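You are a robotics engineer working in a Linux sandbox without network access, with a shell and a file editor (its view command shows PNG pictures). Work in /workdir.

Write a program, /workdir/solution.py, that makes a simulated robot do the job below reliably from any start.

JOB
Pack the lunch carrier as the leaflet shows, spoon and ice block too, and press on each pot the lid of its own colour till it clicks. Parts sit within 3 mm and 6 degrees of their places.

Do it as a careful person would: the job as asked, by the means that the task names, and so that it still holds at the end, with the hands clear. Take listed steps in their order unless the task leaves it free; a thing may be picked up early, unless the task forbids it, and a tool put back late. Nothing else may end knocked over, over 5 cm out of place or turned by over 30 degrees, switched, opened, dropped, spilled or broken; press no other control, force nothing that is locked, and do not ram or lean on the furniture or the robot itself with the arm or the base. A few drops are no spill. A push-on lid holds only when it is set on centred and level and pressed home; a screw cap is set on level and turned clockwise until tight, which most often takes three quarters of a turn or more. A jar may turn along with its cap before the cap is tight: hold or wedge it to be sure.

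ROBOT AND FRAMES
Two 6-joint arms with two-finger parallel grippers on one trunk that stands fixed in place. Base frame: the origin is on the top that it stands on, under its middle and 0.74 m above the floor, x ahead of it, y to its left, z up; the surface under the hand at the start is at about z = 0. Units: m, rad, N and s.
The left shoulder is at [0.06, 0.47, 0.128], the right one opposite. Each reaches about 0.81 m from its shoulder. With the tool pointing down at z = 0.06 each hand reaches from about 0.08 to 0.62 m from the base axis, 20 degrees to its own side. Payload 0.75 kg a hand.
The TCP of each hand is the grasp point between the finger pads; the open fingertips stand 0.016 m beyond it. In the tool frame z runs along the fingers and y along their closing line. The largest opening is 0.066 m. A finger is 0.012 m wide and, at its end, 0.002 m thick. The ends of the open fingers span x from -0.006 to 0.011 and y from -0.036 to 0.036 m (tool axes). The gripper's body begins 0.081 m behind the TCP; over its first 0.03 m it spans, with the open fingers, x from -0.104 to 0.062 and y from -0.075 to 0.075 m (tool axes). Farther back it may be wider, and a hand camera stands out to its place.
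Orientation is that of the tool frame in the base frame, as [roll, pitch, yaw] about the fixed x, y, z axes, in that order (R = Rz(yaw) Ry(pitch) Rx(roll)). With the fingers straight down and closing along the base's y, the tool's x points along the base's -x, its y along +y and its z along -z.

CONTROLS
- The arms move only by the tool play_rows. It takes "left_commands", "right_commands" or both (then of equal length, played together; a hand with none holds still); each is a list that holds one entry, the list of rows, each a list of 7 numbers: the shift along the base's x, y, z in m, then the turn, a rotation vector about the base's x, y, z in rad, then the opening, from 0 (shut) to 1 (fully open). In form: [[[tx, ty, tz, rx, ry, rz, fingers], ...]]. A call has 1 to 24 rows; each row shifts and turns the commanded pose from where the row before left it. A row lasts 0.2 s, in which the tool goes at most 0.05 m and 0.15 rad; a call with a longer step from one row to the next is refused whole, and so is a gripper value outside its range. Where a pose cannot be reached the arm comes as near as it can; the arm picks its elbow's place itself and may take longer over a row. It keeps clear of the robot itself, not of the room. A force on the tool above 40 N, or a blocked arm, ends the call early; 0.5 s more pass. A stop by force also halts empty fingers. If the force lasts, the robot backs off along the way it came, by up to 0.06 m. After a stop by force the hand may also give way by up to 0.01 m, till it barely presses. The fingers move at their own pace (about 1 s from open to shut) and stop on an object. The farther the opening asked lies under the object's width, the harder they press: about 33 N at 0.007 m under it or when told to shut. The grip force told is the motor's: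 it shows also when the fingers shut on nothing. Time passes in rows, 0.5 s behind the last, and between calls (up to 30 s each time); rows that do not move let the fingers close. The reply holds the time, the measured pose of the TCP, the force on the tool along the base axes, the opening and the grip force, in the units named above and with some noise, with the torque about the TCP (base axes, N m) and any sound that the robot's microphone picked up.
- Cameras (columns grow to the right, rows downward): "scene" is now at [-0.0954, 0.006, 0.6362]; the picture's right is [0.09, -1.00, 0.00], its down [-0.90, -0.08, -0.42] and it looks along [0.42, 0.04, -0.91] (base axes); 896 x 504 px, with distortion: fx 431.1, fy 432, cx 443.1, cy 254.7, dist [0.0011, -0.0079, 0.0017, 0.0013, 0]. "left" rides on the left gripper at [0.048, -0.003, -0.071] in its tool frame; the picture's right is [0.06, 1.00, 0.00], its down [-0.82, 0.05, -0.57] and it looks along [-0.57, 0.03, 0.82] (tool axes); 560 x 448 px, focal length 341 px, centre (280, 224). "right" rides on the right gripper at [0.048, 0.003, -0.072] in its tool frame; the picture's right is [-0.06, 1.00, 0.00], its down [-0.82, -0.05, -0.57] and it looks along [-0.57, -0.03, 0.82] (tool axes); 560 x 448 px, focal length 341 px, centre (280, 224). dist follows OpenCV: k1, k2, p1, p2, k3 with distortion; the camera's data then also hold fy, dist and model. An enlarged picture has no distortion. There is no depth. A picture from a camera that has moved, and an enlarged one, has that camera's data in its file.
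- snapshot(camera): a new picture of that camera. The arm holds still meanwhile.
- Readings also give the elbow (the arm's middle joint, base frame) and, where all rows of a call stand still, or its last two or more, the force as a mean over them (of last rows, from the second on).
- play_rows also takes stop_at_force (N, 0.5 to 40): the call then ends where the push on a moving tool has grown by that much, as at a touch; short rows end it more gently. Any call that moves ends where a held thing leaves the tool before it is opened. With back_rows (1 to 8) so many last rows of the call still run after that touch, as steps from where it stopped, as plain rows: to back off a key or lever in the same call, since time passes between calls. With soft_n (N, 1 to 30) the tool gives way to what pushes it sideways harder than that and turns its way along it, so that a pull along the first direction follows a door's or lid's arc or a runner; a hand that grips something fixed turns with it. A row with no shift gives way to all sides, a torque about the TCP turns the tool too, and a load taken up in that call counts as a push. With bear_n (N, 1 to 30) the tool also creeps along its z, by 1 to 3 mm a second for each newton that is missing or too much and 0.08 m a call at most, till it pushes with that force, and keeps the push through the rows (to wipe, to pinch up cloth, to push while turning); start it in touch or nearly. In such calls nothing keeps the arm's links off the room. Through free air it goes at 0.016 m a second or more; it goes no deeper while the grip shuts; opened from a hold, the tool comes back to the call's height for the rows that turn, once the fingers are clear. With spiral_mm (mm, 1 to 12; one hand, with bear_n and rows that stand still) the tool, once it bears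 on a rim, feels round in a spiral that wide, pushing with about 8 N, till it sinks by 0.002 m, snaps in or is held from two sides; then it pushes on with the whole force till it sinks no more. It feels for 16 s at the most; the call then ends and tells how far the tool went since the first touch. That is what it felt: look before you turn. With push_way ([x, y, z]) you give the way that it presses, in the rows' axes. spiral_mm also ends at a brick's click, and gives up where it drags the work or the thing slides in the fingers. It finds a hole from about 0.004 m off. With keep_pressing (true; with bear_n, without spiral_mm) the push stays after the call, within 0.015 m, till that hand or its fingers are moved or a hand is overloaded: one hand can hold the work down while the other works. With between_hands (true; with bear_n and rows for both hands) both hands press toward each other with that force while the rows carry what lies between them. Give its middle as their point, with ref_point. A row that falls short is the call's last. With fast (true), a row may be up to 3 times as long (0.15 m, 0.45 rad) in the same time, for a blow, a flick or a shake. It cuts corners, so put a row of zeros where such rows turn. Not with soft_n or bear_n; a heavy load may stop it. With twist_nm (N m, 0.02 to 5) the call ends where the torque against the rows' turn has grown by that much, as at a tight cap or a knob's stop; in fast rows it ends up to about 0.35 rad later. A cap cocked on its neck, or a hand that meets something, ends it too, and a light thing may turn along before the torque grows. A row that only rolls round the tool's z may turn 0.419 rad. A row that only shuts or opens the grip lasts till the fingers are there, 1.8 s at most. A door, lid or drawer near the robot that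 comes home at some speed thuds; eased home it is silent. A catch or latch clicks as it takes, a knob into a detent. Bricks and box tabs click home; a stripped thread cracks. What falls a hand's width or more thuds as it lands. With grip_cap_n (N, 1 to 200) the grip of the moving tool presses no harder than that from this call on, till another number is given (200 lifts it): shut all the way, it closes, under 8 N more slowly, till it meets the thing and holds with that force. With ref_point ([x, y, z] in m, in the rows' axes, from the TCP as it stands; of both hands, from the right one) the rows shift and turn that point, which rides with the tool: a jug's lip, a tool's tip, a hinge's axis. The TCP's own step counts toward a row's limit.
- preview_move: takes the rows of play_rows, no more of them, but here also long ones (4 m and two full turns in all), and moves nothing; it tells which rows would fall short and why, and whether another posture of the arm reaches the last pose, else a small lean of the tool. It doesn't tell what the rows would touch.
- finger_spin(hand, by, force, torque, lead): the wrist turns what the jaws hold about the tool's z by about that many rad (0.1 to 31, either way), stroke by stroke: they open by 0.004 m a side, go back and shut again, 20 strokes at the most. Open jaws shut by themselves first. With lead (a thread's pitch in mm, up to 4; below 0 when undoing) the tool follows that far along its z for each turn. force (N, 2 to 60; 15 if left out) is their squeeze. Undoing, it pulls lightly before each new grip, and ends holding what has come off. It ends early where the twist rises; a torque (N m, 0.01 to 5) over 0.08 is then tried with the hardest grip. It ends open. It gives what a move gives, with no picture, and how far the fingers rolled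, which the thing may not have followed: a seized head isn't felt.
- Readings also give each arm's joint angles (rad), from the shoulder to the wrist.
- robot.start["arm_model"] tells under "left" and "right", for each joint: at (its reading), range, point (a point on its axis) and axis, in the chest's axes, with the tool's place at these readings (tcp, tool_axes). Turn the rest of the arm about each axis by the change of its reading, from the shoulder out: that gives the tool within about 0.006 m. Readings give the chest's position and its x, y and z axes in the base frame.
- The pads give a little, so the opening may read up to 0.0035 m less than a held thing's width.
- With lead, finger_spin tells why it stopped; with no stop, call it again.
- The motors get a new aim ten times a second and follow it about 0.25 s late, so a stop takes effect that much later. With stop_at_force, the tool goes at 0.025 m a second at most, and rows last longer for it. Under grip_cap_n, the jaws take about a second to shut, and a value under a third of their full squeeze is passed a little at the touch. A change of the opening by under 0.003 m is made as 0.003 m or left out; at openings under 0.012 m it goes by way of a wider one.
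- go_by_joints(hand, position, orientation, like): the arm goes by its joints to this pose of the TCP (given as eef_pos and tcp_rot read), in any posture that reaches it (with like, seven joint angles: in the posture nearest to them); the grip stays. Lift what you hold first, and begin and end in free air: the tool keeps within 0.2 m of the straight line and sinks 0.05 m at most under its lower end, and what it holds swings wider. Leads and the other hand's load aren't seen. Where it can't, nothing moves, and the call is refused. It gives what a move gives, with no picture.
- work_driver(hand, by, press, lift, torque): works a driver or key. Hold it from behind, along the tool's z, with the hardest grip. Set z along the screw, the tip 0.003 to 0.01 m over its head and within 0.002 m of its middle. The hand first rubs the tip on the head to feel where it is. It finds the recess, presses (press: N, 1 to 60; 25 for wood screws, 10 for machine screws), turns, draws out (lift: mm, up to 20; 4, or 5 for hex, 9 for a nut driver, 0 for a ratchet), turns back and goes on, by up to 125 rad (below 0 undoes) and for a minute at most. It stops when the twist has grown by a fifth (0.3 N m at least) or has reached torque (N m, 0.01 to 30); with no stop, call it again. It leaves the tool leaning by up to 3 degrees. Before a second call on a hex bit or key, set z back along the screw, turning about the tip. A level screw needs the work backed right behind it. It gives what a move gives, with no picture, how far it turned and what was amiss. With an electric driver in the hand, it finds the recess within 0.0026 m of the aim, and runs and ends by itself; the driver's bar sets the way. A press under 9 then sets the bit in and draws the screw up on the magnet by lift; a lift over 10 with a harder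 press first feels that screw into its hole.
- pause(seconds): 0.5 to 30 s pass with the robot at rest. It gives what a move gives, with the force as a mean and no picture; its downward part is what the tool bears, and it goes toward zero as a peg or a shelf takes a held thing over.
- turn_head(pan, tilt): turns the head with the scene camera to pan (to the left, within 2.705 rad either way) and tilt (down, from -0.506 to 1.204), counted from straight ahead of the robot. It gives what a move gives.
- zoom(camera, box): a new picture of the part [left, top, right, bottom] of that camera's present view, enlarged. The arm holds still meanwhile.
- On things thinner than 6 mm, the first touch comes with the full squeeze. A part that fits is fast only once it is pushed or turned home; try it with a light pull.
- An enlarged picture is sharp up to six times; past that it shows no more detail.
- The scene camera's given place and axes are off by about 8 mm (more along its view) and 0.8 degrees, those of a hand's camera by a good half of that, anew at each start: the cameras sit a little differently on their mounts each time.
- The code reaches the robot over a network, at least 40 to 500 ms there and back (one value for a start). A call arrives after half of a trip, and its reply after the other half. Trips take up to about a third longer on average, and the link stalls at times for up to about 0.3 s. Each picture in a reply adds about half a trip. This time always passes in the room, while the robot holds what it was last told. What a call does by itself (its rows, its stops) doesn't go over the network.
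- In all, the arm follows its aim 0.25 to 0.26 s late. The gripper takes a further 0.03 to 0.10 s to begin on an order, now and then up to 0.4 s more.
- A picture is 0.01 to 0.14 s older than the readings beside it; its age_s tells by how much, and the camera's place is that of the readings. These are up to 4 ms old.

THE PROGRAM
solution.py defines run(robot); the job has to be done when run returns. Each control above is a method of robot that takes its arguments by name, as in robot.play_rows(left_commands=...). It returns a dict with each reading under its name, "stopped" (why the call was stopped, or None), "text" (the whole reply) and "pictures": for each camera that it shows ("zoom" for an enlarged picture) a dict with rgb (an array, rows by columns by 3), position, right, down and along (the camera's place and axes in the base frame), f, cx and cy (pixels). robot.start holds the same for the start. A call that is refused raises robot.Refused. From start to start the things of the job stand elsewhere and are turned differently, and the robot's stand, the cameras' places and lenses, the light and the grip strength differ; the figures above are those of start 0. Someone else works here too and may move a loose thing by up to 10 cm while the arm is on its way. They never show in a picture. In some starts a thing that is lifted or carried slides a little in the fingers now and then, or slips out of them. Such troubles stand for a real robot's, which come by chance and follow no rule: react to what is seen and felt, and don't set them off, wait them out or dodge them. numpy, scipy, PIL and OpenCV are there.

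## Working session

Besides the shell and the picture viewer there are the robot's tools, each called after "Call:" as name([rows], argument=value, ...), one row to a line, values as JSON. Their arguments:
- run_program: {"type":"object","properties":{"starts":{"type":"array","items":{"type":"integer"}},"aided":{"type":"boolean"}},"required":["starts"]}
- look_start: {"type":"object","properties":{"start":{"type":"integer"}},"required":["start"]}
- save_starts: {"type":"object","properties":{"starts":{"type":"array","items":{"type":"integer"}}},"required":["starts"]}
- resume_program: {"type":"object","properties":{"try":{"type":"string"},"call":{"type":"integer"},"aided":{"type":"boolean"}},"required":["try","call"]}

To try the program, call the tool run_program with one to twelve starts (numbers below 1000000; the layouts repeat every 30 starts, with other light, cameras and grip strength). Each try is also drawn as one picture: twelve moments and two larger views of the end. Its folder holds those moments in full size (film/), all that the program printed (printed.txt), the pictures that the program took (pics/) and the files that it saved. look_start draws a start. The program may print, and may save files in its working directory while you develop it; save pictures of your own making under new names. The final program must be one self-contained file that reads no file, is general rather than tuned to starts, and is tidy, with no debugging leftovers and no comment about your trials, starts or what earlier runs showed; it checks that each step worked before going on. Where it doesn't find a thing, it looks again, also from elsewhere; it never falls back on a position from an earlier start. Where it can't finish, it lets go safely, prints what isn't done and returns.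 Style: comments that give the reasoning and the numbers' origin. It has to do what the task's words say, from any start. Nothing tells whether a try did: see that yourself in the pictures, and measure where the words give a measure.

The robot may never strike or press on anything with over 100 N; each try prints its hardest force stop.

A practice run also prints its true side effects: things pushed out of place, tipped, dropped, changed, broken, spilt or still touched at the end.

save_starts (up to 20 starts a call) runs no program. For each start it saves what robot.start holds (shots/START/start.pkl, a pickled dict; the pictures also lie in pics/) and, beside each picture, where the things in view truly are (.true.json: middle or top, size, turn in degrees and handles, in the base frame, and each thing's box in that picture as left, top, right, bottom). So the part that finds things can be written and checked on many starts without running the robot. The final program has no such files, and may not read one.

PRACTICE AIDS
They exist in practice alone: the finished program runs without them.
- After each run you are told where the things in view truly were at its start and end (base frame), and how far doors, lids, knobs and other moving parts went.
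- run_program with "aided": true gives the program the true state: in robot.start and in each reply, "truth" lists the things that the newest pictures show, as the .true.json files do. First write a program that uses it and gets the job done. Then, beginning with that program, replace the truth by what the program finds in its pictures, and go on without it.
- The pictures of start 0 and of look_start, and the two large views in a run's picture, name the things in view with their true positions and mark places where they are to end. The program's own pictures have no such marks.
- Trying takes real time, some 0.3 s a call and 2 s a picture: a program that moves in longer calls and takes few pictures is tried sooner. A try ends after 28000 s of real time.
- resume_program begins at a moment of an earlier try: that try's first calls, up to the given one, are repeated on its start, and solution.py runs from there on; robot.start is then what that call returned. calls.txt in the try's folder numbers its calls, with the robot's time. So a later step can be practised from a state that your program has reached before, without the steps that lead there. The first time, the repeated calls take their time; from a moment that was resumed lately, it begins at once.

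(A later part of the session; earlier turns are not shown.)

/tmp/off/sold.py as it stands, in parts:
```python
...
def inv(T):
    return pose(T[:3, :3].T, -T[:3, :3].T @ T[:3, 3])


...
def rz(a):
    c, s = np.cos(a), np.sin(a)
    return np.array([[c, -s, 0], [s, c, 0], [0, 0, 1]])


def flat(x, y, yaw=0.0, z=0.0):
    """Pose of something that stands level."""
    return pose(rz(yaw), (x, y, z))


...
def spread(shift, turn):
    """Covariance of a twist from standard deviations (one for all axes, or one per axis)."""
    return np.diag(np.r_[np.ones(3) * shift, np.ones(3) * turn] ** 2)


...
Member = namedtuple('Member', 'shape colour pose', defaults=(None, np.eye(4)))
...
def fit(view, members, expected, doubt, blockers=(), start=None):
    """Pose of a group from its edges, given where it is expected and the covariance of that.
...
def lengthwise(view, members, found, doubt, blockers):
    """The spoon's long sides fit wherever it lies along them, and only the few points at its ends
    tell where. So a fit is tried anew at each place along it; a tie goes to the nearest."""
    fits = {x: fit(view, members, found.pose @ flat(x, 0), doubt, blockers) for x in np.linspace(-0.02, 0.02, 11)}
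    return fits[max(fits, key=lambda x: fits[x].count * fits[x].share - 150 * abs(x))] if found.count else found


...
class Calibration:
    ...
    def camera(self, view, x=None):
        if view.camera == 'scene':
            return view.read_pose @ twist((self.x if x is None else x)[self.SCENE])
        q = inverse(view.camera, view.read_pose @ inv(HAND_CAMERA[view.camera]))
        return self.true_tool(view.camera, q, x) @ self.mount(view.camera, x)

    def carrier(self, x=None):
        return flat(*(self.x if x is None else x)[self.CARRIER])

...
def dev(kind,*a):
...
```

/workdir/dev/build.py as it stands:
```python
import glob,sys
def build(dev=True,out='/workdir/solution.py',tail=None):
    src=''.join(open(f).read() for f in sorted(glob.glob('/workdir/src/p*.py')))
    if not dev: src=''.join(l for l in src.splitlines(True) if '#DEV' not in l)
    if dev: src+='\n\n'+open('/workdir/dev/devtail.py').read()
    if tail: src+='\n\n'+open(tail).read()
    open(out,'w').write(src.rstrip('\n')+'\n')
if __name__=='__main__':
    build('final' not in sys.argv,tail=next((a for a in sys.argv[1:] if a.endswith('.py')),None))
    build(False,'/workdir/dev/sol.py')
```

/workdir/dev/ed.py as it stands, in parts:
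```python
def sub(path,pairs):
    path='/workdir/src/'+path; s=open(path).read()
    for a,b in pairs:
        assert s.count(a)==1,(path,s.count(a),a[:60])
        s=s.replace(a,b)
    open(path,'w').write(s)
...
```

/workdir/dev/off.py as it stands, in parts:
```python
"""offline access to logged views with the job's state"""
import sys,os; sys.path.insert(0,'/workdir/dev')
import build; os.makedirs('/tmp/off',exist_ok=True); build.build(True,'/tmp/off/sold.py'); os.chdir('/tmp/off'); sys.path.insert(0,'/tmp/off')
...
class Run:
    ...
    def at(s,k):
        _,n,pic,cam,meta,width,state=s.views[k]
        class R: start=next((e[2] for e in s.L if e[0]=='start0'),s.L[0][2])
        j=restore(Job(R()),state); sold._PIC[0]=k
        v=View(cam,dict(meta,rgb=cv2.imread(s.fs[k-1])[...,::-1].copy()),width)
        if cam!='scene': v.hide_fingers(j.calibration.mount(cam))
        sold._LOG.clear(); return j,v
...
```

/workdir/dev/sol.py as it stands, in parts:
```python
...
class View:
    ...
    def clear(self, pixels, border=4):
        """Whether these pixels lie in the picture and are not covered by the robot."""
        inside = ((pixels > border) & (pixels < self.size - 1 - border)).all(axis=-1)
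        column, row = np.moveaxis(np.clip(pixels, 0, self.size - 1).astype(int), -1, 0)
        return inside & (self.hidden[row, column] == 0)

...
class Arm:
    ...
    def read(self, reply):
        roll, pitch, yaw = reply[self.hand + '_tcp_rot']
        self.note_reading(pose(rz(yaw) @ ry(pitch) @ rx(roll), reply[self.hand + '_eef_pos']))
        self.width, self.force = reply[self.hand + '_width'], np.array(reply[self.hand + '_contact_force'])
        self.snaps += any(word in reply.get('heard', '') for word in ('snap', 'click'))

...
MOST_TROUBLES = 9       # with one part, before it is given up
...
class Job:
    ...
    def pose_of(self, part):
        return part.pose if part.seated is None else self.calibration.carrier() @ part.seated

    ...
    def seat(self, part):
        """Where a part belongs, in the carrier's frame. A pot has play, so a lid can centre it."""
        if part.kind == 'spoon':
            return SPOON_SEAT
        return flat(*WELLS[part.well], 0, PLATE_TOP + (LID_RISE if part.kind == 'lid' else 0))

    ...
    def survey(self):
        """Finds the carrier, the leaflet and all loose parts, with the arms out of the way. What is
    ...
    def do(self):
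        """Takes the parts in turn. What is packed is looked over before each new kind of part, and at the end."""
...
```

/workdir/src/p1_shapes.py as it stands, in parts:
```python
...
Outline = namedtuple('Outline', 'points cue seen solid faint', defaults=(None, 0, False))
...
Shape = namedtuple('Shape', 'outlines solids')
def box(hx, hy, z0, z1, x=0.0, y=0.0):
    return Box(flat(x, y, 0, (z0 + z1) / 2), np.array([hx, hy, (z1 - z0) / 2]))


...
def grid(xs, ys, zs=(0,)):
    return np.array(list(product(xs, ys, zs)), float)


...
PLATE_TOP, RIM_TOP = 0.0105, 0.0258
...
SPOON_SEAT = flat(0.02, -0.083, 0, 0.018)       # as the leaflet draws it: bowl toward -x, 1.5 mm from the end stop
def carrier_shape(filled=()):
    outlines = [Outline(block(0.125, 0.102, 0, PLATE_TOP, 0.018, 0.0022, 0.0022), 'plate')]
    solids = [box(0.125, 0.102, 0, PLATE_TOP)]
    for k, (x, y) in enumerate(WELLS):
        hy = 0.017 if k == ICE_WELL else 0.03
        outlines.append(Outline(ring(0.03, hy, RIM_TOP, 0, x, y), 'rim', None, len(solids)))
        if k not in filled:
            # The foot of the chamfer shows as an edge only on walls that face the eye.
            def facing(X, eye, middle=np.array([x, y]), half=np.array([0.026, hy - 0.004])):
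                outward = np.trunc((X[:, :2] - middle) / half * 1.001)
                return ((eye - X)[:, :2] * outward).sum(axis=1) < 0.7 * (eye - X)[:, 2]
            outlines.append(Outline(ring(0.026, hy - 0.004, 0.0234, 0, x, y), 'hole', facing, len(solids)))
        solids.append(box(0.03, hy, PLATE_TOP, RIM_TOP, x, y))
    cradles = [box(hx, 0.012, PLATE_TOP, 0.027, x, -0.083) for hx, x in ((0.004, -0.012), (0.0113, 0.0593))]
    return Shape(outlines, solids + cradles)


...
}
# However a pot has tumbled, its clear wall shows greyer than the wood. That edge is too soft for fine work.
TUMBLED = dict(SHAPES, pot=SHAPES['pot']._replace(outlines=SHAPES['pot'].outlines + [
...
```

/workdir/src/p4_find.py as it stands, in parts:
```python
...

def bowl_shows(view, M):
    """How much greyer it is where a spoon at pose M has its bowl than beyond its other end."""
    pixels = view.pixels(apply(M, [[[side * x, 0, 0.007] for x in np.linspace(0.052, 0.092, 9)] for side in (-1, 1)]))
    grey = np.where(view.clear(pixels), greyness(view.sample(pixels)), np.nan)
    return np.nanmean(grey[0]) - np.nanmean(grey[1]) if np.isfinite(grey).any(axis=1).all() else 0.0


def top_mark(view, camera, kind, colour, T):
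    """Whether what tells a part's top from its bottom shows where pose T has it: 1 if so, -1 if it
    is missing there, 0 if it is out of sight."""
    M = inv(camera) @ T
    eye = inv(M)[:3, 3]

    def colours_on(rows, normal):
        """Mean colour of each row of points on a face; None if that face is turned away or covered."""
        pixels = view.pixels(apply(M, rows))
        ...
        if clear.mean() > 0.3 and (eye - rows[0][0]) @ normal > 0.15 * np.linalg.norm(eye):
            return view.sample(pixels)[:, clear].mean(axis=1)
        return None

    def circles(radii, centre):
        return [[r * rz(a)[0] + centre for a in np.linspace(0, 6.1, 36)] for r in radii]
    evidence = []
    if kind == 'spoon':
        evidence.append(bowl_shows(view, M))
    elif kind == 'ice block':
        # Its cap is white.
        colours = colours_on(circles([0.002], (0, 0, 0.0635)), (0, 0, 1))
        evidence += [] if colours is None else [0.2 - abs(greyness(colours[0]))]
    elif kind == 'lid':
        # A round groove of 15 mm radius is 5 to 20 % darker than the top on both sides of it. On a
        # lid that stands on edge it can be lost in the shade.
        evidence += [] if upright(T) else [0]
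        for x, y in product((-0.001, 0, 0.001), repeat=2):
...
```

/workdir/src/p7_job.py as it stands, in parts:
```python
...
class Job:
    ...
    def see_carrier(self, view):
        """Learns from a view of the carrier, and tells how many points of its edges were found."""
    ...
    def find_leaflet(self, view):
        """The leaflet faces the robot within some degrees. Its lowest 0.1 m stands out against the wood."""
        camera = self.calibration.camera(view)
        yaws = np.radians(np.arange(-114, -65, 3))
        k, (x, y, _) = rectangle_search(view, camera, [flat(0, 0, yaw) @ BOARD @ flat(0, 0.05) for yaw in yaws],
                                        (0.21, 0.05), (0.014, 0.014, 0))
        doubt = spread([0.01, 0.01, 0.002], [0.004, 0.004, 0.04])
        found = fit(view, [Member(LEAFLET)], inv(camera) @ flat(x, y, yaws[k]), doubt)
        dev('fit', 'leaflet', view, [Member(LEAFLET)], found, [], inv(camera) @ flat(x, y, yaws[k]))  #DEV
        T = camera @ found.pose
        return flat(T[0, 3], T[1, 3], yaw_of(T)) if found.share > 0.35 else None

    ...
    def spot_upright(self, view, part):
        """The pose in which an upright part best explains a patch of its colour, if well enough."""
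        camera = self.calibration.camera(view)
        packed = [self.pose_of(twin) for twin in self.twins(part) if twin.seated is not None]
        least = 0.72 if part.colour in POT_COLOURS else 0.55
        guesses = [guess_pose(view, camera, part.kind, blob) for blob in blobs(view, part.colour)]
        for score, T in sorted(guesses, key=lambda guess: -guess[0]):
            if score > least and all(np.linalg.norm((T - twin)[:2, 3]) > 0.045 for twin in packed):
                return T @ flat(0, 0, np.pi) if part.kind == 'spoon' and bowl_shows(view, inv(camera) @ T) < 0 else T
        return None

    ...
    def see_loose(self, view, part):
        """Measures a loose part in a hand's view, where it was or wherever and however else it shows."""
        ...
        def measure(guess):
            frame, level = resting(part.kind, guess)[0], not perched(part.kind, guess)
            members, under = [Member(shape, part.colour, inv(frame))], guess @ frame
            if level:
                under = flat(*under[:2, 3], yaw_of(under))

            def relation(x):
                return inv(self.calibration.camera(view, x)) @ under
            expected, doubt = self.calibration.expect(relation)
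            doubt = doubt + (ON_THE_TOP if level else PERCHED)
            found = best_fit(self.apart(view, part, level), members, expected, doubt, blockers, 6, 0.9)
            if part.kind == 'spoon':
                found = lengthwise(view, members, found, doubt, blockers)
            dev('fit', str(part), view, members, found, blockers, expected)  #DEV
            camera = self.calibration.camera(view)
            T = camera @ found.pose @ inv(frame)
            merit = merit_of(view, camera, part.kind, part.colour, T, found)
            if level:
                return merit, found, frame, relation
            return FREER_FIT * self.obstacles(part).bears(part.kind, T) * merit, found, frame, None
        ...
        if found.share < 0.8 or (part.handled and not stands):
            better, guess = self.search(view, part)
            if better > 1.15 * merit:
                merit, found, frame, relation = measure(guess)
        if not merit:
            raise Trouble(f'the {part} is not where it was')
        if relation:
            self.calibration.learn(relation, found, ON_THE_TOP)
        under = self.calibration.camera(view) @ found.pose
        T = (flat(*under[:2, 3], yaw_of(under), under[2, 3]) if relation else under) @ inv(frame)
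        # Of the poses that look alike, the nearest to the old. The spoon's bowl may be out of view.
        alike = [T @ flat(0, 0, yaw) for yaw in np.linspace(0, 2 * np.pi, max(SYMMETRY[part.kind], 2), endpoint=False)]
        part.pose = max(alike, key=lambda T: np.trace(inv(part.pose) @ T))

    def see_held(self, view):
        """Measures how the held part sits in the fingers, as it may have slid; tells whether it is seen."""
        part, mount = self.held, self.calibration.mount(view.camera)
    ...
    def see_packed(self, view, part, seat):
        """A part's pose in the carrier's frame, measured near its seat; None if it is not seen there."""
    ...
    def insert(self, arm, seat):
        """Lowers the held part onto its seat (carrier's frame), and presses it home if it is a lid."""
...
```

```bash
cd /workdir; cat src/p5_plan.py
```

```text
# ---------------------------------------------------------------- choosing grasps and ways

CARRY_HEIGHT = 0.09     # underside of what is carried: well over the ice block in its well, at 0.075
RELEASE_GAP = 0.014     # how much wider than a part the fingers open
# How high the fingertips take an upright part: clear of the top and of a well's rim.
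GRIP_HEIGHT = {'pot': 0.022, 'lid': 0.004, 'ice block': 0.038, 'spoon': 0.003}
# Tilting the tool about its closing line keeps the part level and gains up to 0.1 m of reach.
TILTS = np.radians([0, 8, -8, 15, -15, 22, -22, 29, 38])

Grasp = namedtuple('Grasp', 'hand tool width')      # tool: the tool's pose in the part's frame
Move = namedtuple('Move', 'cost grasp target')      # target: where the part is to go
NO_MOVE = Move(np.inf, None, None)
# In the costs of moves: what a second pick and place is worth; about where the fingers begin to brush
# other things; and where they cannot get in at all.
DETOUR, CRAMPED, HOPELESS = 2.0, 5.0, 14.0


def cheapest(moves):
    return min(moves, key=lambda move: move.cost, default=NO_MOVE)


def dearer(move, extra):
    return move._replace(cost=move.cost + extra)


def opening_for(width):
    return min(FULL_OPENING, width + RELEASE_GAP)


def grasp_of(kind, T, hand, quarter, tilt, slide=0.0, shallow=False):
    """A grasp from above on a part that lies as at T; None if the pads would not meet two of its sides."""
    frame, half = resting(kind, T)
    height = GRIP_HEIGHT[kind] if upright(T) else max(0.003, half[2] - 0.004)
    height = max(height, 2 * half[2] - 0.016 if shallow else 0) + 0.004 * abs(tilt)
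    tool = frame @ flat(0, 0, quarter * np.pi / 2) @ tool_pose((slide, 0, height), 0, tilt) @ pose(p=-FINGERTIP)
    width = 2 * half[1 - quarter % 2]
    return Grasp(hand, tool, width) if width < 0.06 and abs(tool[2, 1]) < 0.5 else None


def backed_off(tool, kind, T, gap, aside=0.0):
    """From a grasp on a part at T, back along the fingers till their tips are `gap` over its top."""
    back = (heights(kind, T).max() + gap - apply(tool, FINGERTIP)[2]) / max(-tool[2, 2], 0.7)
    return tool @ pose(p=(aside, 0, -back))


def look_pose(tool, kind, T):
    """Where the camera has a part in the middle of its free view, and some of its surroundings."""
    return backed_off(tool, kind, T, 0.045, 0.015)


def finger_points(opening):
    """Corners of the fingers' cross-sections (z, x from, x to, thickness), tool frame."""
    sections = ((0.0165, -0.003, 0.009, 0.002), (0.006, -0.006, 0.011, 0.006), (-0.004, -0.01, 0.013, 0.011),
                (-0.014, -0.013, 0.015, 0.016), (-0.026, -0.018, 0.017, 0.021), (-0.04, -0.023, 0.02, 0.028),
                (-0.06, -0.026, 0.026, 0.038))
    return np.array([[x, side * (opening / 2 + y), z] for z, x0, x1, thick in sections
                     for x in (x0, x1) for y in (0, thick) for side in (-1, 1)])


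# Within the bounds that the task gives, the gripper's body is a cross: the fingers' rail, a bracket
# on one side of it and the camera on the other. The wrist follows.
BODY_POINTS = np.array([*product((-0.036, 0, 0.036), np.linspace(-0.078, 0.078, 7), (-0.075, -0.12)),
                        *product((-0.106, -0.07), (-0.03, 0, 0.03), (-0.081, -0.135)),
                        *product((0.04, 0.066), (-0.016, 0.016), (-0.063, -0.095)),
                        *product((-0.04, 0.04), (-0.04, 0.04), (-0.165,))])
# The robot's own feet, as wide as it keeps clear of them, and the mast of its head, which leans
# back. Round things: x, y, radius, top.
ROBOT_ROUND = ([(0, 0, 0.055, 0.05)] +
               [(0.06, y, radius, top) for y in (-0.47, 0.47) for radius, top in ((0.118, 0.066), (0.06, 0.17))])
ROBOT_SOLIDS = (placed(pose(ry(-0.3)), [box(0.033, 0.033, 0, 0.6)]) +
                [box(0.08, 0.05, 0, 0.08, -0.06, y) for y in (-0.47, 0.47)])


class Obstacles:
    """The robot's own parts and some boxes, for asking how far points are from them; and the tool
    poses to shun, because something has gone wrong there."""

    def __init__(self, solids, shunned):
        solids, self.shunned = ROBOT_SOLIDS + solids, shunned
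        self.R = np.array([b.pose[:3, :3] for b in solids])
        self.middles, self.halves = np.array([b.pose[:3, 3] for b in solids]), np.array([b.half for b in solids])
        self.round = np.array(ROBOT_ROUND)

    def bears(self, kind, T):
        """How likely it is, from 0 to 1, that a part lies at pose T: resting on something, and not sunk in it."""
        points = apply(T, CORNERS[kind])
        gap = min(self.distance(points), points[:, 2].min())
        depth = -self.distance((points + points.mean(axis=0)) / 2)     # lids and wells are hollow: only a core counts
        return np.exp(-(max(0, gap, depth - 0.003) / 0.008) ** 2)

    def distance(self, points):
        beyond = np.abs((points - self.middles[:, None]) @ self.R) - self.halves[:, None]
        boxes = np.linalg.norm(np.maximum(beyond, 0), axis=2) + np.minimum(beyond.max(axis=2), 0)
        radial = np.linalg.norm(points[:, :2] - self.round[:, None, :2], axis=2) - self.round[:, 2:3]
        return min(boxes.min(), np.maximum(radial, points[:, 2] - self.round[:, 3:]).min())


def shortfall(value, fine, least):
    """A cost: 0 down to a fine value, 1 at the least that will do, and steep from there on."""
    x = max(0.0, (fine - value) / (fine - least))
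    return x * x + 20 * max(0.0, x - 1)


def strain(q):
    """Cost of a posture. Near full stretch the arm does not settle; near a straight wrist the
    forearm would have to whirl."""
    margins = np.minimum(q - JOINT_LOW, JOINT_HIGH - q)
    if margins.min() < 0.04 or margins[2] < 0.15 or abs(q[3]) > 1.4:
        return np.inf
    return (shortfall(margins[2], 0.65, 0.25) + shortfall(q[4], 0.6, 0.3) +
            shortfall(margins[[1, 4, 5]].min(), 0.25, 0.08))


def crowding(hand, q, tool, opening, obstacles):
    """Cost of the room that is left round the fingers, the gripper's body and the forearm."""
    elbow, wrist, _ = links(hand, q)
    body = apply(tool, BODY_POINTS)
    arm = np.linspace(wrist, elbow, 6)[:-1]
    return (shortfall(obstacles.distance(apply(tool, finger_points(opening))), 0.012, 0.002) +
            shortfall(min(obstacles.distance(body), body[:, 2].min()), 0.025, 0.008) +
            shortfall(obstacles.distance(arm), 0.07, 0.045))


def holding_cost(calibration, kind, T, grasp, obstacles):
    """Cost of taking or leaving a part at pose T with this grasp."""
    tool = T @ grasp.tool
    poses = [tool, look_pose(tool, kind, T), raised(tool, max(0.02, CARRY_HEIGHT - heights(kind, T).min()))]
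    joints = [calibration.joints_for(grasp.hand, p) for p in poses]
    cost = max(strain(q) for q in joints) + 0.04 * abs(joints[0][5])
    if np.isfinite(cost):
        cost += max(crowding(grasp.hand, q, p, opening_for(grasp.width), obstacles) for q, p in zip(joints, poses))
        near = np.repeat([0.03, 0.35], 3)
        cost += 1.5 * sum(np.linalg.norm(untwist(inv(failed) @ tool) / near) < 1 for failed in obstacles.shunned)
    return cost


def hands_near(T):
    return [hand for hand in SIDE if np.linalg.norm(T[:3, 3] - shoulder(hand)) < 0.75]


def grasp_options(calibration, kind, T, obstacles):
    """The cheapest grasp on a part at pose T, with its cost, in each class of grasps. Those of one
    class differ only by the part's symmetry. The spoon can also be taken off its handle's middle."""
    options, classes = {}, 4 // SYMMETRY[kind] if upright(T) else 4
    slides = (0, -0.014, 0.014) if kind == 'spoon' else (0,)
    for hand, quarter, tilt, slide in product(hands_near(T), range(4), TILTS, slides):
        grasp, key = grasp_of(kind, T, hand, quarter, tilt, slide), (hand, quarter % classes, tilt, slide)
        if grasp:
            cost = holding_cost(calibration, kind, T, grasp, obstacles) + (tilt / 0.5) ** 2 + 10 * abs(slide)
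            if cost < options.get(key, (np.inf,))[0]:
                options[key] = cost, grasp
    return options


def best_move(at_source, at_target, target):
    """The cheapest grasp that serves at both ends."""
    return cheapest(Move(cost + at_target[key][0], grasp, target @ at_target[key][1].tool @ inv(grasp.tool))
                    for key, (cost, grasp) in at_source.items() if key in at_target)


def free_spots(kind, T, obstacles, hands, most):
    """Poses on the bare top, with 25 mm of room round it, for a part that lies as at T; first those
    that these hands reach best, at 0.4 m from their shoulders."""
    def stretch(place):
        return max(abs(np.linalg.norm(shoulder(hand)[:2] - place) - 0.4) for hand in hands) + 0.2 * abs(place[0] - 0.25)
    spots, lying = [], inv(resting(kind, T)[0])
    for x, y in sorted(product(np.arange(0.0, 0.52, 0.03), np.arange(-0.54, 0.55, 0.03)), key=stretch):
        for yaw in np.arange(0, 2 * np.pi / (SYMMETRY[kind] if upright(T) else 1) - 0.01, np.pi / 6):
            if obstacles.distance(apply(flat(x, y, yaw) @ lying, CORNERS[kind])) > 0.025:
                spots.append(flat(x, y, yaw) @ lying)
        if len(spots) >= most:
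            break
    return spots


def put_aside(calibration, kind, grasp, attitude, obstacles):
    """The best move to some free spot for a part that is held so and is to come down in this attitude."""
    places = {tuple(spot[:2, 3]) for spot in free_spots(kind, np.eye(4), obstacles, [grasp.hand], 120)}
    lying = landed(kind, attitude[:3, :3])
    targets = [flat(x, y, yaw) @ lying for x, y in places for yaw in np.arange(0, 2 * np.pi, np.pi / 6)]
    return cheapest(Move(holding_cost(calibration, kind, T, grasp, obstacles) +
                         shortfall(obstacles.distance(apply(T, CORNERS[kind])), 0.06, 0.02), grasp, T) for T in targets)


def lift_out(calibration, kind, T, obstacles):
    """The best move for a part from among other things to a free spot; it may be taken by an end or by its top."""
    (frame, half), moves, best = resting(kind, T), [], NO_MOVE
    tilts = np.radians(range(-45, 46, 15))
    for hand, quarter, tilt, end, shallow in product(hands_near(T), range(4), tilts, (0, -0.55, 0.55), (False, True)):
        grasp = grasp_of(kind, T, hand, quarter, tilt, end * half[quarter % 2], shallow)
        if grasp:
            # The fingers find most room, and the camera the best view, from straight above.
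            forward, _, down = (T @ grasp.tool)[2, :3]
            awkward = 4 * (1 + down) + 2 * max(0, forward) + abs(end) + 0.3 * shallow
            moves.append(Move(holding_cost(calibration, kind, T, grasp, obstacles) + awkward, grasp, None))
    for move in sorted(moves, key=lambda move: move.cost)[:12]:
        if move.cost < best.cost:
            best = cheapest([best, dearer(put_aside(calibration, kind, move.grasp, inv(frame), obstacles), move.cost)])
    return best


def quarter_turns(calibration, kind, T, obstacles):
    """Moves that turn a part that lies as at T toward upright: taken with the tool tilted one way, it is
    put on a free spot with the tool tilted the other. Their costs leave out the taking."""
    moves = []
    for hand, quarter, way, tilt in product(SIDE, range(4), (-1, 1), np.radians([31, 38, 45, 52])):
        grasp = grasp_of(kind, T, hand, quarter, way * tilt)
        if grasp:
            turned = tool_pose((0, 0, 0), 0, way * (tilt - np.pi / 2)) @ inv(grasp.tool)
            if lean_of(turned) < lean_of(T) - 1:
                # Tilted forward, the camera looks along the top and can hardly tell how far off the part is.
                awkward = 8 * (tilt - np.pi / 4) ** 2 + (way > 0)
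                moves.append(dearer(put_aside(calibration, kind, grasp, turned, obstacles), awkward))
    return [move for move in moves if move.cost < HOPELESS]


def plan_move(calibration, kind, source, target, obstacles):
    """The next move for a part: to its target or, if it lies tumbled, to right it. If no one grasp
    serves well for that, to a spot on the top where it can be taken anew, mostly by the other hand."""
    if perched(kind, source) and not upright(source):
        return lift_out(calibration, kind, source, obstacles)
    at_source = grasp_options(calibration, kind, source, obstacles)
    at_target = grasp_options(calibration, kind, target, obstacles) if upright(source) else at_source
    turns = [] if upright(source) else quarter_turns(calibration, kind, source, obstacles)

    def direct(T, options):
        if upright(T):
            return best_move(options, at_target, target)
        return cheapest(dearer(turn, holding_cost(calibration, kind, T, turn.grasp, obstacles)) for turn in turns)
    best = direct(source, at_source)
    if best.cost > DETOUR and at_source and at_target:
        hands = [min(options.values(), key=lambda option: option[0])[1].hand for options in (at_source, at_target)]
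        for spot in free_spots(kind, source, obstacles, hands, 90):
            at_spot = grasp_options(calibration, kind, spot, obstacles)
            first = dearer(best_move(at_source, at_spot, spot), DETOUR)
            if first.cost < best.cost:
                best = cheapest([best, dearer(first, direct(spot, at_spot).cost)])
    if best.cost > CRAMPED and perched(kind, source):
        best = cheapest([best, dearer(lift_out(calibration, kind, source, obstacles), DETOUR)])
    return best


def straight(a, b, step=0.03):
    """Poses on the straight way from a to b, without a."""
    turn = rotvec(b[:3, :3] @ a[:3, :3].T)
    count = 1 + int(max(np.linalg.norm(b[:3, 3] - a[:3, 3]) / step, np.linalg.norm(turn) / 0.12))
    return [pose(cv2.Rodrigues(turn * t)[0] @ a[:3, :3], a[:3, 3] + (b[:3, 3] - a[:3, 3]) * t)
            for t in np.linspace(0, 1, count + 1)[1:]]


def sweep(calibration, hand, a, b, obstacles, opening, load=None):
    """Poses on a way from a to b that swings round the shoulder and turns the tool the way its spin
    joint allows. If need be the way bulges inward or upward. load: points of what is held, tool frame."""
    ends = []
    for T in (a, b):
        x, y, z = T[:3, 3] - shoulder(hand)
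        bearing, heading = np.arctan2(y, x), heading_of(T)
        spin = calibration.joints_for(hand, T)[5]
        rest = rotvec(rz(-heading) @ T[:3, :3] @ TOOL_DOWN)
        ends.append(np.r_[bearing, np.hypot(x, y), z, wrap(heading - bearing + spin) - spin, rest])
    change = ends[1] - ends[0]
    count = 2 + int(max(np.linalg.norm(change[:3] * [0.55, 1, 1]) / 0.035, abs(change[0] + change[3]) / 0.13))
    best = np.inf, None
    for inward, upward in product((0, 0.04, 0.1, 0.18), (0, 0.06)):
        way, cost = [], inward + 3 * upward
        for t in np.linspace(0, 1, count + 1)[1:]:
            bearing, radius, z, heading, *rest = ends[0] + change * t
            bulge = min(1.0, 1.5 * np.sin(np.pi * t))
            radius, z = radius - min(inward * bulge, max(0, radius - 0.25)), z + upward * bulge
            way.append(pose(rz(bearing + heading) @ cv2.Rodrigues(np.array(rest))[0] @ TOOL_DOWN,
                            shoulder(hand) + (radius * np.cos(bearing), radius * np.sin(bearing), z)))
        for T in way[:-1]:
            q = calibration.joints_for(hand, T)
            cost += (0.3 * min(strain(q), 300) + crowding(hand, q, T, opening, obstacles)) / 3
            if load is not None:
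                cost += shortfall(obstacles.distance(apply(T, load)), 0.025, 0.014) / 3
        if cost < best[0]:
            best = cost, way
        if best[0] < 0.05 + inward:
            break
    return best[1]
```

```bash
cd /workdir; mkdir -p dev/bak/src_033 && cp src/*.py dev/bak/src_033/; python - <<'E'
import sys; sys.path.insert(0,'/workdir/dev')
from ed import *
sub('p1_shapes.py',[
("    solids = [box(0.125, 0.102, 0, PLATE_TOP)]\n",
 "    solids = [box(0.125, 0.102, -0.02, PLATE_TOP)]      # on into the top, so that nothing can seem to lie under it\n"),
("# However a pot has tumbled,",
 """# The handle looks alike either way round. The outer half of the bowl and the sides of the neck, which
# are paler than all that they can lie on, tell which way it is.
BOWL = Shape([Outline(np.array([rz(a)[0] * (0.0158, 0.0118, 0) + (-0.08, 0, 0.009) for a in np.arange(0, 6.2, 0.2)]),
                      'rim', lambda X, eye: X[:, 0] < -0.067),
              Outline(grid((-0.065, -0.044), (-0.004, 0.004), (0.008,)),
                      'rim', lambda X, eye: np.abs(X[:, 0] + 0.0545) < 0.0085)], [])
# However a pot has tumbled,"""),
])
sub('p4_find.py',[
('''def bowl_shows(view, M):
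    """How much greyer it is where a spoon at pose M has its bowl than beyond its other end."""
''','''def greyer_at_bowl(view, M):
    """How much greyer it is where a spoon at pose M has its bowl than beyond its other end. This
    works from afar, but only against the wood."""
'''),
('''def top_mark(view, camera, kind, colour, T):''',
'''def bowl_shows(view, M):
    """Whether the edges of a spoon's bowl show where pose M has them. Chance edges fill a fifth of them."""
    found = fit(view, [Member(BOWL)], M, spread(0.002, 0.005))
    return found.share > 0.45 and found.count >= 10


def right_way_round(view, M):
    """A spoon's pose M, turned end for end if its bowl shows only at the other end."""
    return max(M, M @ flat(0, 0, np.pi), key=lambda M: bowl_shows(view, M))


def top_mark(view, camera, kind, colour, T):'''),
("        evidence.append(bowl_shows(view, M))\n","        evidence.append(int(bowl_shows(view, M)) - int(bowl_shows(view, M @ flat(0, 0, np.pi))))\n"),
])
sub('p7_job.py',[
("                return T @ flat(0, 0, np.pi) if part.kind == 'spoon' and bowl_shows(view, inv(camera) @ T) < 0 else T\n",
 "                reversed_spoon = part.kind == 'spoon' and greyer_at_bowl(view, inv(camera) @ T) < 0\n                return T @ flat(0, 0, np.pi) if reversed_spoon else T\n"),
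("""        under = self.calibration.camera(view) @ found.pose
""","""        camera = self.calibration.camera(view)
        under = camera @ found.pose
"""),
("""        part.pose = max(alike, key=lambda T: np.trace(inv(part.pose) @ T))
""","""        part.pose = max(alike, key=lambda T: np.trace(inv(part.pose) @ T))
        if part.kind == 'spoon':
            part.pose = camera @ right_way_round(view, inv(camera) @ part.pose)
"""),
("""            found = lengthwise(view, members, found, doubt, blockers)
        dev('fit', 'packed '""","""            found = lengthwise(view, members, found, doubt, blockers)
            found = found._replace(pose=right_way_round(view, found.pose))
        dev('fit', 'packed '"""),
])
E
cat > dev/t_bowl3.py <<'E'
from off import *
import glob,collections
res=collections.defaultdict(list)
for d in sorted(sum([glob.glob('/workdir/runs/%s_*'%p) for p in ['02[678]','031']],[])):
    r=Run(os.path.basename(d)); done=set()
    for e in r.L:
        if e[0]!='fit' or e[2] not in('pink spoon','packed pink spoon') or e[3] in done or e[3]>len(r.fs) or '027_start8' in d: continue
        done.add(e[3]); j,v=r.at(e[3]); sp=[p for p in j.parts if p.kind=='spoon'][0]; old=sp.pose
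        if e[2]=='pink spoon': j.see_loose(v,sp); T=sp.pose; flip=np.trace(inv(old)@T)<2
        else: j.see_carrier(v); S=j.see_packed(v,sp,SPOON_SEAT); T=j.calibration.carrier()@S; flip=S[0,0]<0
        M=inv(j.calibration.camera(v))@T; row=[]
        for yaw in (0,np.pi):
            f=fit(v,[Member(BOWL)],M@flat(0,0,yaw),spread(0.002,0.005)); row+=[f.share,f.count,bowl_shows(v,M@flat(0,0,yaw))]
        res[(e[2],v.camera=='scene')].append(row+[flip,os.path.basename(d)[-12:],e[3]])
for k,rows in res.items():
    A=np.array([x[:7] for x in rows],float); print(k,len(A),'shows',A[:,2].sum(),'other shows',A[:,5].sum(),'flips',A[:,6].sum())
    for name,i in (('bowl',0),('other',3)):
        m=A[:,i+1]>=1; print('  ',name,m.sum(),'share',np.percentile(A[m,i],[0,5,25,50,75,95,100]).round(2) if m.any() else '','count',np.percentile(A[m,i+1],[0,5,50,95,100]) if m.any() else '')
    print('   ', [(x[7],x[8],round(x[3],2),x[4]) for x in rows if x[3]>.3][:8])
E
cd dev; time python t_bowl3.py
```

```text
('pink spoon', False) 93 shows 77.0 other shows 0.0 flips 0.0
   bowl 78 share [0.81 0.85 0.93 0.97 1.   1.   1.  ] count [ 9.   12.85 30.5  42.   55.  ]
   other 28 share [0.03 0.03 0.03 0.07 0.1  0.17 0.19] count [1. 1. 1. 4. 5.]
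    []
('packed pink spoon', False) 35 shows 33.0 other shows 0.0 flips 0.0
   bowl 34 share [0.54 0.8  0.89 0.93 0.94 0.98 1.  ] count [ 7.   16.3  28.   33.35 39.  ]
   other 15 share [0.03 0.03 0.07 0.09 0.11 0.13 0.15] count [1.  1.  1.  4.3 5. ]
    []
('packed pink spoon', True) 71 shows 71.0 other shows 0.0 flips 0.0
   bowl 71 share [0.55 0.61 0.65 0.74 0.83 0.93 0.97] count [18.  22.5 29.  35.  39. ]
   other 42 share [0.02 0.02 0.03 0.06 0.12 0.16 0.19] count [1. 1. 2. 5. 6.]
    []
real	0m55.134s
user	0m54.369s
sys	0m0.286s
```

```bash
cd /workdir; cat > dev/exp_spoon.py <<'E'

def _run(robot):
    """only the spoon: misplaced several times over, to practise taking it out of the cradles"""
    job=Job(robot); job.survey(); sp=job.parts[10]; insert=Job.insert
    Job.next_part=lambda self: None if sp.done or sp.troubles>=MOST_TROUBLES else sp
    for off in ((-.0045,0),(.007,0),(-.009,0),(0,.006),(0,0,np.pi)):
        todo=[off]
        def bad(self,arm,seat):
            return insert(self,arm,seat@flat(*todo.pop()) if todo and len(todo[0])==2 else seat)
        Job.insert=bad; sp.troubles=0
        if len(off)==3: break
        if sp.seated is not None: sp.pose,sp.seated,sp.done=job.pose_of(sp),None,False
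        job.shunned.clear(); dev('say','ROUND',off); job.do(); dev('say','RESULT',sp.done,sp.troubles)
        if not sp.done: break
E
python dev/build.py dev/exp_spoon.py; python -c "import ast;ast.parse(open('solution.py').read())"; awk 'length>120' dev/sol.py
```

```text
(no output)
```

Call:
run_program(starts=[6,8,10,13], aided=true)

```text
start 6: the program ran to its end; ended at 686 s after 411 calls; force stops 0; side effects: none; picture: runs/034_start6/film.png
truly, at the start (base frame, m): lunch carrier middle [0.349, 0.028, 0.014], turned 78.0 degrees; carrot pot middle [0.222, 0.243, 0.022], turned -51.0 degrees; pea pot middle [0.056, 0.116, 0.022], turned 31.0 degrees; plum pot middle [0.384, 0.3, 0.022], turned -81.0 degrees; mango pot middle [0.134, -0.009, 0.022], turned -50.0 degrees; beetroot pot middle [0.536, 0.293, 0.022], turned -15.0 degrees; ice block middle [0.197, 0.409, 0.032], turned 85.0 degrees; feeding spoon middle [0.441, -0.327, 0.006], turned 118.0 degrees; orange pot lid middle [0.308, -0.181, 0.007], turned 54.0 degrees; green pot lid middle [0.126, -0.201, 0.007], turned 5.0 degrees; purple pot lid middle [0.322, -0.289, 0.007], turned -88.0 degrees; yellow pot lid middle [0.249, -0.376, 0.007], turned -153.0 degrees; red pot lid middle [0.149, -0.1, 0.007], turned -136.0 degrees; leaflet middle [0.609, 0.007, 0.133], turned -89.0 degrees
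truly, at the end (base frame, m): lunch carrier middle [0.346, 0.03, 0.014], turned 79.0 degrees; carrot pot middle [0.222, 0.243, 0.022], turned -51.0 degrees; pea pot middle [0.056, 0.116, 0.022], turned 31.0 degrees; plum pot middle [0.384, 0.3, 0.022], turned -81.0 degrees; mango pot middle [0.134, -0.009, 0.022], turned -50.0 degrees; beetroot pot middle [0.536, 0.293, 0.022], turned -15.0 degrees; ice block middle [0.197, 0.409, 0.032], turned 85.0 degrees; feeding spoon middle [0.426, 0.008, 0.024], turned 79.0 degrees; orange pot lid middle [0.308, -0.181, 0.007], turned 54.0 degrees; green pot lid middle [0.126, -0.201, 0.007], turned 5.0 degrees; purple pot lid middle [0.322, -0.289, 0.007], turned -88.0 degrees; yellow pot lid middle [0.249, -0.376, 0.007], turned -153.0 degrees; red pot lid middle [0.149, -0.1, 0.007], turned -136.0 degrees
the pink spoon does not sit in its place
the pink spoon does not sit in its place
Not done: orange pot, green pot, purple pot, yellow pot, red pot, orange lid, green lid, purple lid, yellow lid, red lid, blue ice block
the pink spoon does not sit in its place
the pink spoon does not sit in its place
the pink spoon does not sit in its place
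Not done: orange pot, green pot, purple pot, yellow pot, red pot, orange lid, green lid, purple lid, yellow lid, red lid, blue ice block
the pink spoon does not sit in its place
Not done: orange pot, green pot, purple pot, yellow pot, red pot, orange lid, green lid, purple lid, yellow lid, red lid, blue ice block
the pink spoon does not sit in its place
the pink spoon does not sit in its place
Not done: orange pot, green pot, purple pot, yellow pot, red pot, orange lid, green lid, purple lid, yellow lid, red lid, blue ice block
real 622 cpu 47 pics 92

start 8: the program ran to its end; ended at 583 s after 340 calls; force stops 0; side effects: none; picture: runs/034_start8/film.png
truly, at the start (base frame, m): lunch carrier middle [0.327, 0.023, 0.014], turned -89.0 degrees; carrot pot middle [0.275, 0.34, 0.022], turned 61.0 degrees; pea pot middle [0.045, 0.288, 0.022], turned 3.0 degrees; plum pot middle [0.151, -0.073, 0.022], turned 86.0 degrees; mango pot middle [0.352, 0.242, 0.022], turned 121.0 degrees; beetroot pot middle [0.449, 0.255, 0.022], turned -2.0 degrees; ice block middle [0.598, 0.32, 0.032], turned 51.0 degrees; feeding spoon middle [0.5, -0.425, 0.006], turned 86.0 degrees; orange pot lid middle [0.372, -0.282, 0.007], turned -107.0 degrees; green pot lid middle [0.234, -0.236, 0.007], turned 79.0 degrees; purple pot lid middle [0.346, -0.386, 0.007], turned -125.0 degrees; yellow pot lid middle [0.211, -0.399, 0.007], turned 44.0 degrees; red pot lid middle [0.346, -0.159, 0.007], turned 8.0 degrees; leaflet middle [0.586, -0.061, 0.133], turned -82.0 degrees
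truly, at the end (base frame, m): lunch carrier middle [0.327, 0.023, 0.014], turned -89.0 degrees; carrot pot middle [0.275, 0.34, 0.022], turned 61.0 degrees; pea pot middle [0.045, 0.288, 0.022], turned 3.0 degrees; plum pot middle [0.151, -0.073, 0.022], turned 86.0 degrees; mango pot middle [0.352, 0.242, 0.022], turned 121.0 degrees; beetroot pot middle [0.449, 0.255, 0.022], turned -2.0 degrees; ice block middle [0.598, 0.32, 0.032], turned 51.0 degrees; feeding spoon middle [0.245, 0.027, 0.024], turned -89.0 degrees; orange pot lid middle [0.372, -0.282, 0.007], turned -107.0 degrees; green pot lid middle [0.234, -0.236, 0.007], turned 79.0 degrees; purple pot lid middle [0.346, -0.386, 0.007], turned -125.0 degrees; yellow pot lid middle [0.211, -0.399, 0.007], turned 44.0 degrees; red pot lid middle [0.346, -0.159, 0.007], turned 8.0 degrees
the pink spoon does not sit in its place
the pink spoon does not sit in its place
Not done: orange pot, green pot, purple pot, yellow pot, red pot, orange lid, green lid, purple lid, yellow lid, red lid, blue ice block
the pink spoon does not go in
Not done: orange pot, green pot, purple pot, yellow pot, red pot, orange lid, green lid, purple lid, yellow lid, red lid, blue ice block
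the pink spoon has moved
the pink spoon does not sit in its place
the pink spoon does not sit in its place
Not done: orange pot, green pot, purple pot, yellow pot, red pot, orange lid, green lid, purple lid, yellow lid, red lid, blue ice block
the pink spoon has moved
Not done: orange pot, green pot, purple pot, yellow pot, red pot, orange lid, green lid, purple lid, yellow lid, red lid, blue ice block
real 543 cpu 55 pics 88

start 10: the program ran to its end; ended at 553 s after 375 calls; force stops 0; side effects: none; picture: runs/034_start10/film.png
truly, at the start (base frame, m): lunch carrier middle [0.229, -0.135, 0.014], turned -107.0 degrees; carrot pot middle [0.046, 0.145, 0.022], turned 145.0 degrees; pea pot middle [0.403, 0.299, 0.022], turned -163.0 degrees; plum pot middle [0.286, 0.139, 0.022], turned -31.0 degrees; mango pot middle [0.131, 0.277, 0.022], turned 17.0 degrees; beetroot pot middle [0.41, 0.128, 0.022], turned -44.0 degrees; ice block middle [0.22, 0.256, 0.032], turned -90.0 degrees; feeding spoon middle [0.346, -0.464, 0.006], turned -74.0 degrees; orange pot lid middle [0.185, -0.363, 0.007], turned -123.0 degrees; green pot lid middle [0.194, -0.463, 0.007], turned 180.0 degrees; purple pot lid middle [0.543, -0.33, 0.007], turned 18.0 degrees; yellow pot lid middle [0.276, -0.346, 0.007], turned -176.0 degrees; red pot lid middle [0.446, -0.317, 0.007], turned -28.0 degrees; leaflet middle [0.597, -0.017, 0.133], turned -85.0 degrees
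truly, at the end (base frame, m): lunch carrier middle [0.229, -0.135, 0.014], turned -107.0 degrees; carrot pot middle [0.046, 0.145, 0.022], turned 145.0 degrees; pea pot middle [0.403, 0.299, 0.022], turned -163.0 degrees; plum pot middle [0.286, 0.139, 0.022], turned -31.0 degrees; mango pot middle [0.131, 0.277, 0.022], turned 17.0 degrees; beetroot pot middle [0.41, 0.128, 0.022], turned -44.0 degrees; ice block middle [0.22, 0.256, 0.032], turned -90.0 degrees; feeding spoon middle [0.153, -0.104, 0.024], turned -107.0 degrees; orange pot lid middle [0.185, -0.363, 0.007], turned -123.0 degrees; green pot lid middle [0.194, -0.463, 0.007], turned 180.0 degrees; purple pot lid middle [0.543, -0.33, 0.007], turned 18.0 degrees; yellow pot lid middle [0.276, -0.346, 0.007], turned -176.0 degrees; red pot lid middle [0.446, -0.317, 0.007], turned -28.0 degrees
the pink spoon does not sit in its place
Not done: orange pot, green pot, purple pot, yellow pot, red pot, orange lid, green lid, purple lid, yellow lid, red lid, blue ice block
the pink spoon does not go in
Not done: orange pot, green pot, purple pot, yellow pot, red pot, orange lid, green lid, purple lid, yellow lid, red lid, blue ice block
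the pink spoon does not sit in its place
Not done: orange pot, green pot, purple pot, yellow pot, red pot, orange lid, green lid, purple lid, yellow lid, red lid, blue ice block
the pink spoon does not go in
Not done: orange pot, green pot, purple pot, yellow pot, red pot, orange lid, green lid, purple lid, yellow lid, red lid, blue ice block
real 525 cpu 33 pics 87

start 13: the program ran to its end; ended at 476 s after 315 calls; force stops 0; side effects: none; picture: runs/034_start13/film.png
truly, at the start (base frame, m): lunch carrier middle [0.253, -0.066, 0.014], turned -90.0 degrees; carrot pot middle [0.076, 0.296, 0.022], turned 130.0 degrees; pea pot middle [0.296, 0.383, 0.022], turned -90.0 degrees; plum pot middle [0.147, 0.109, 0.022], turned 120.0 degrees; mango pot middle [0.178, 0.266, 0.022], turned 90.0 degrees; beetroot pot middle [0.371, 0.239, 0.022], turned 21.0 degrees; ice block middle [0.399, 0.044, 0.032], turned -20.0 degrees; feeding spoon middle [0.471, -0.327, 0.006], turned 23.0 degrees; orange pot lid middle [0.345, -0.245, 0.007], turned -27.0 degrees; green pot lid middle [0.109, -0.289, 0.007], turned -151.0 degrees; purple pot lid middle [0.096, -0.049, 0.007], turned 105.0 degrees; yellow pot lid middle [0.289, -0.446, 0.007], turned 25.0 degrees; red pot lid middle [0.254, -0.347, 0.007], turned 5.0 degrees; leaflet middle [0.553, -0.05, 0.133], turned -93.0 degrees
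truly, at the end (base frame, m): lunch carrier middle [0.253, -0.067, 0.014], turned -89.0 degrees; carrot pot middle [0.076, 0.296, 0.022], turned 130.0 degrees; pea pot middle [0.296, 0.383, 0.022], turned -90.0 degrees; plum pot middle [0.147, 0.109, 0.022], turned 120.0 degrees; mango pot middle [0.178, 0.266, 0.022], turned 90.0 degrees; beetroot pot middle [0.371, 0.239, 0.022], turned 21.0 degrees; ice block middle [0.399, 0.044, 0.032], turned -20.0 degrees; feeding spoon middle [0.171, -0.062, 0.024], turned -90.0 degrees; orange pot lid middle [0.345, -0.245, 0.007], turned -27.0 degrees; green pot lid middle [0.109, -0.289, 0.007], turned -151.0 degrees; purple pot lid middle [0.096, -0.049, 0.007], turned 105.0 degrees; yellow pot lid middle [0.289, -0.446, 0.007], turned 25.0 degrees; red pot lid middle [0.254, -0.347, 0.007], turned 5.0 degrees
the pink spoon does not sit in its place
Not done: orange pot, green pot, purple pot, yellow pot, red pot, orange lid, green lid, purple lid, yellow lid, red lid, blue ice block
the pink spoon does not sit in its place
Not done: orange pot, green pot, purple pot, yellow pot, red pot, orange lid, green lid, purple lid, yellow lid, red lid, blue ice block
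the pink spoon does not sit in its place
Not done: orange pot, green pot, purple pot, yellow pot, red pot, orange lid, green lid, purple lid, yellow lid, red lid, blue ice block
the pink spoon does not go in
Not done: orange pot, green pot, purple pot, yellow pot, red pot, orange lid, green lid, purple lid, yellow lid, red lid, blue ice block
real 459 cpu 30 pics 78
```

```bash
cd /workdir; python dev/build.py; mkdir -p dev/bak/src_034 && cp src/*.py dev/bak/src_034/; cat dev/rep.py
```

```text
"""short report of runs: troubles, outcome by the logged truth, notable events"""
import sys,glob,pickle,re,numpy as np
NAME={'orange':'carrot pot','green':'pea pot','purple':'plum pot','yellow':'mango pot','red':'beetroot pot'}
def things(r):
    T=r.get('truth') or []
    return T['things'] if isinstance(T,dict) else T
for d in sorted(glob.glob('/workdir/runs/'+sys.argv[1]+'*'),key=lambda s:int(s.split('start')[-1])):
    txt=open(d+'/dev.txt').read().splitlines(); print('==',d.split('/')[-1],txt[-1].split()[0],'moves',sum('MOVE' in l for l in txt),'downs',sum('] hover' in l for l in txt),'seeks',sum('since the first' in l for l in txt),'snaps',sum('heard: snap' in l for l in txt))
    for l in txt:
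        if 'TROUBLE' in l or 'Error' in l or ('heard' in l and 'snap' not in l) or ('TEXT' in l and not re.search('as much as was asked|snap|first touch|sank and bears',l)): print('  ',l[:170])
```

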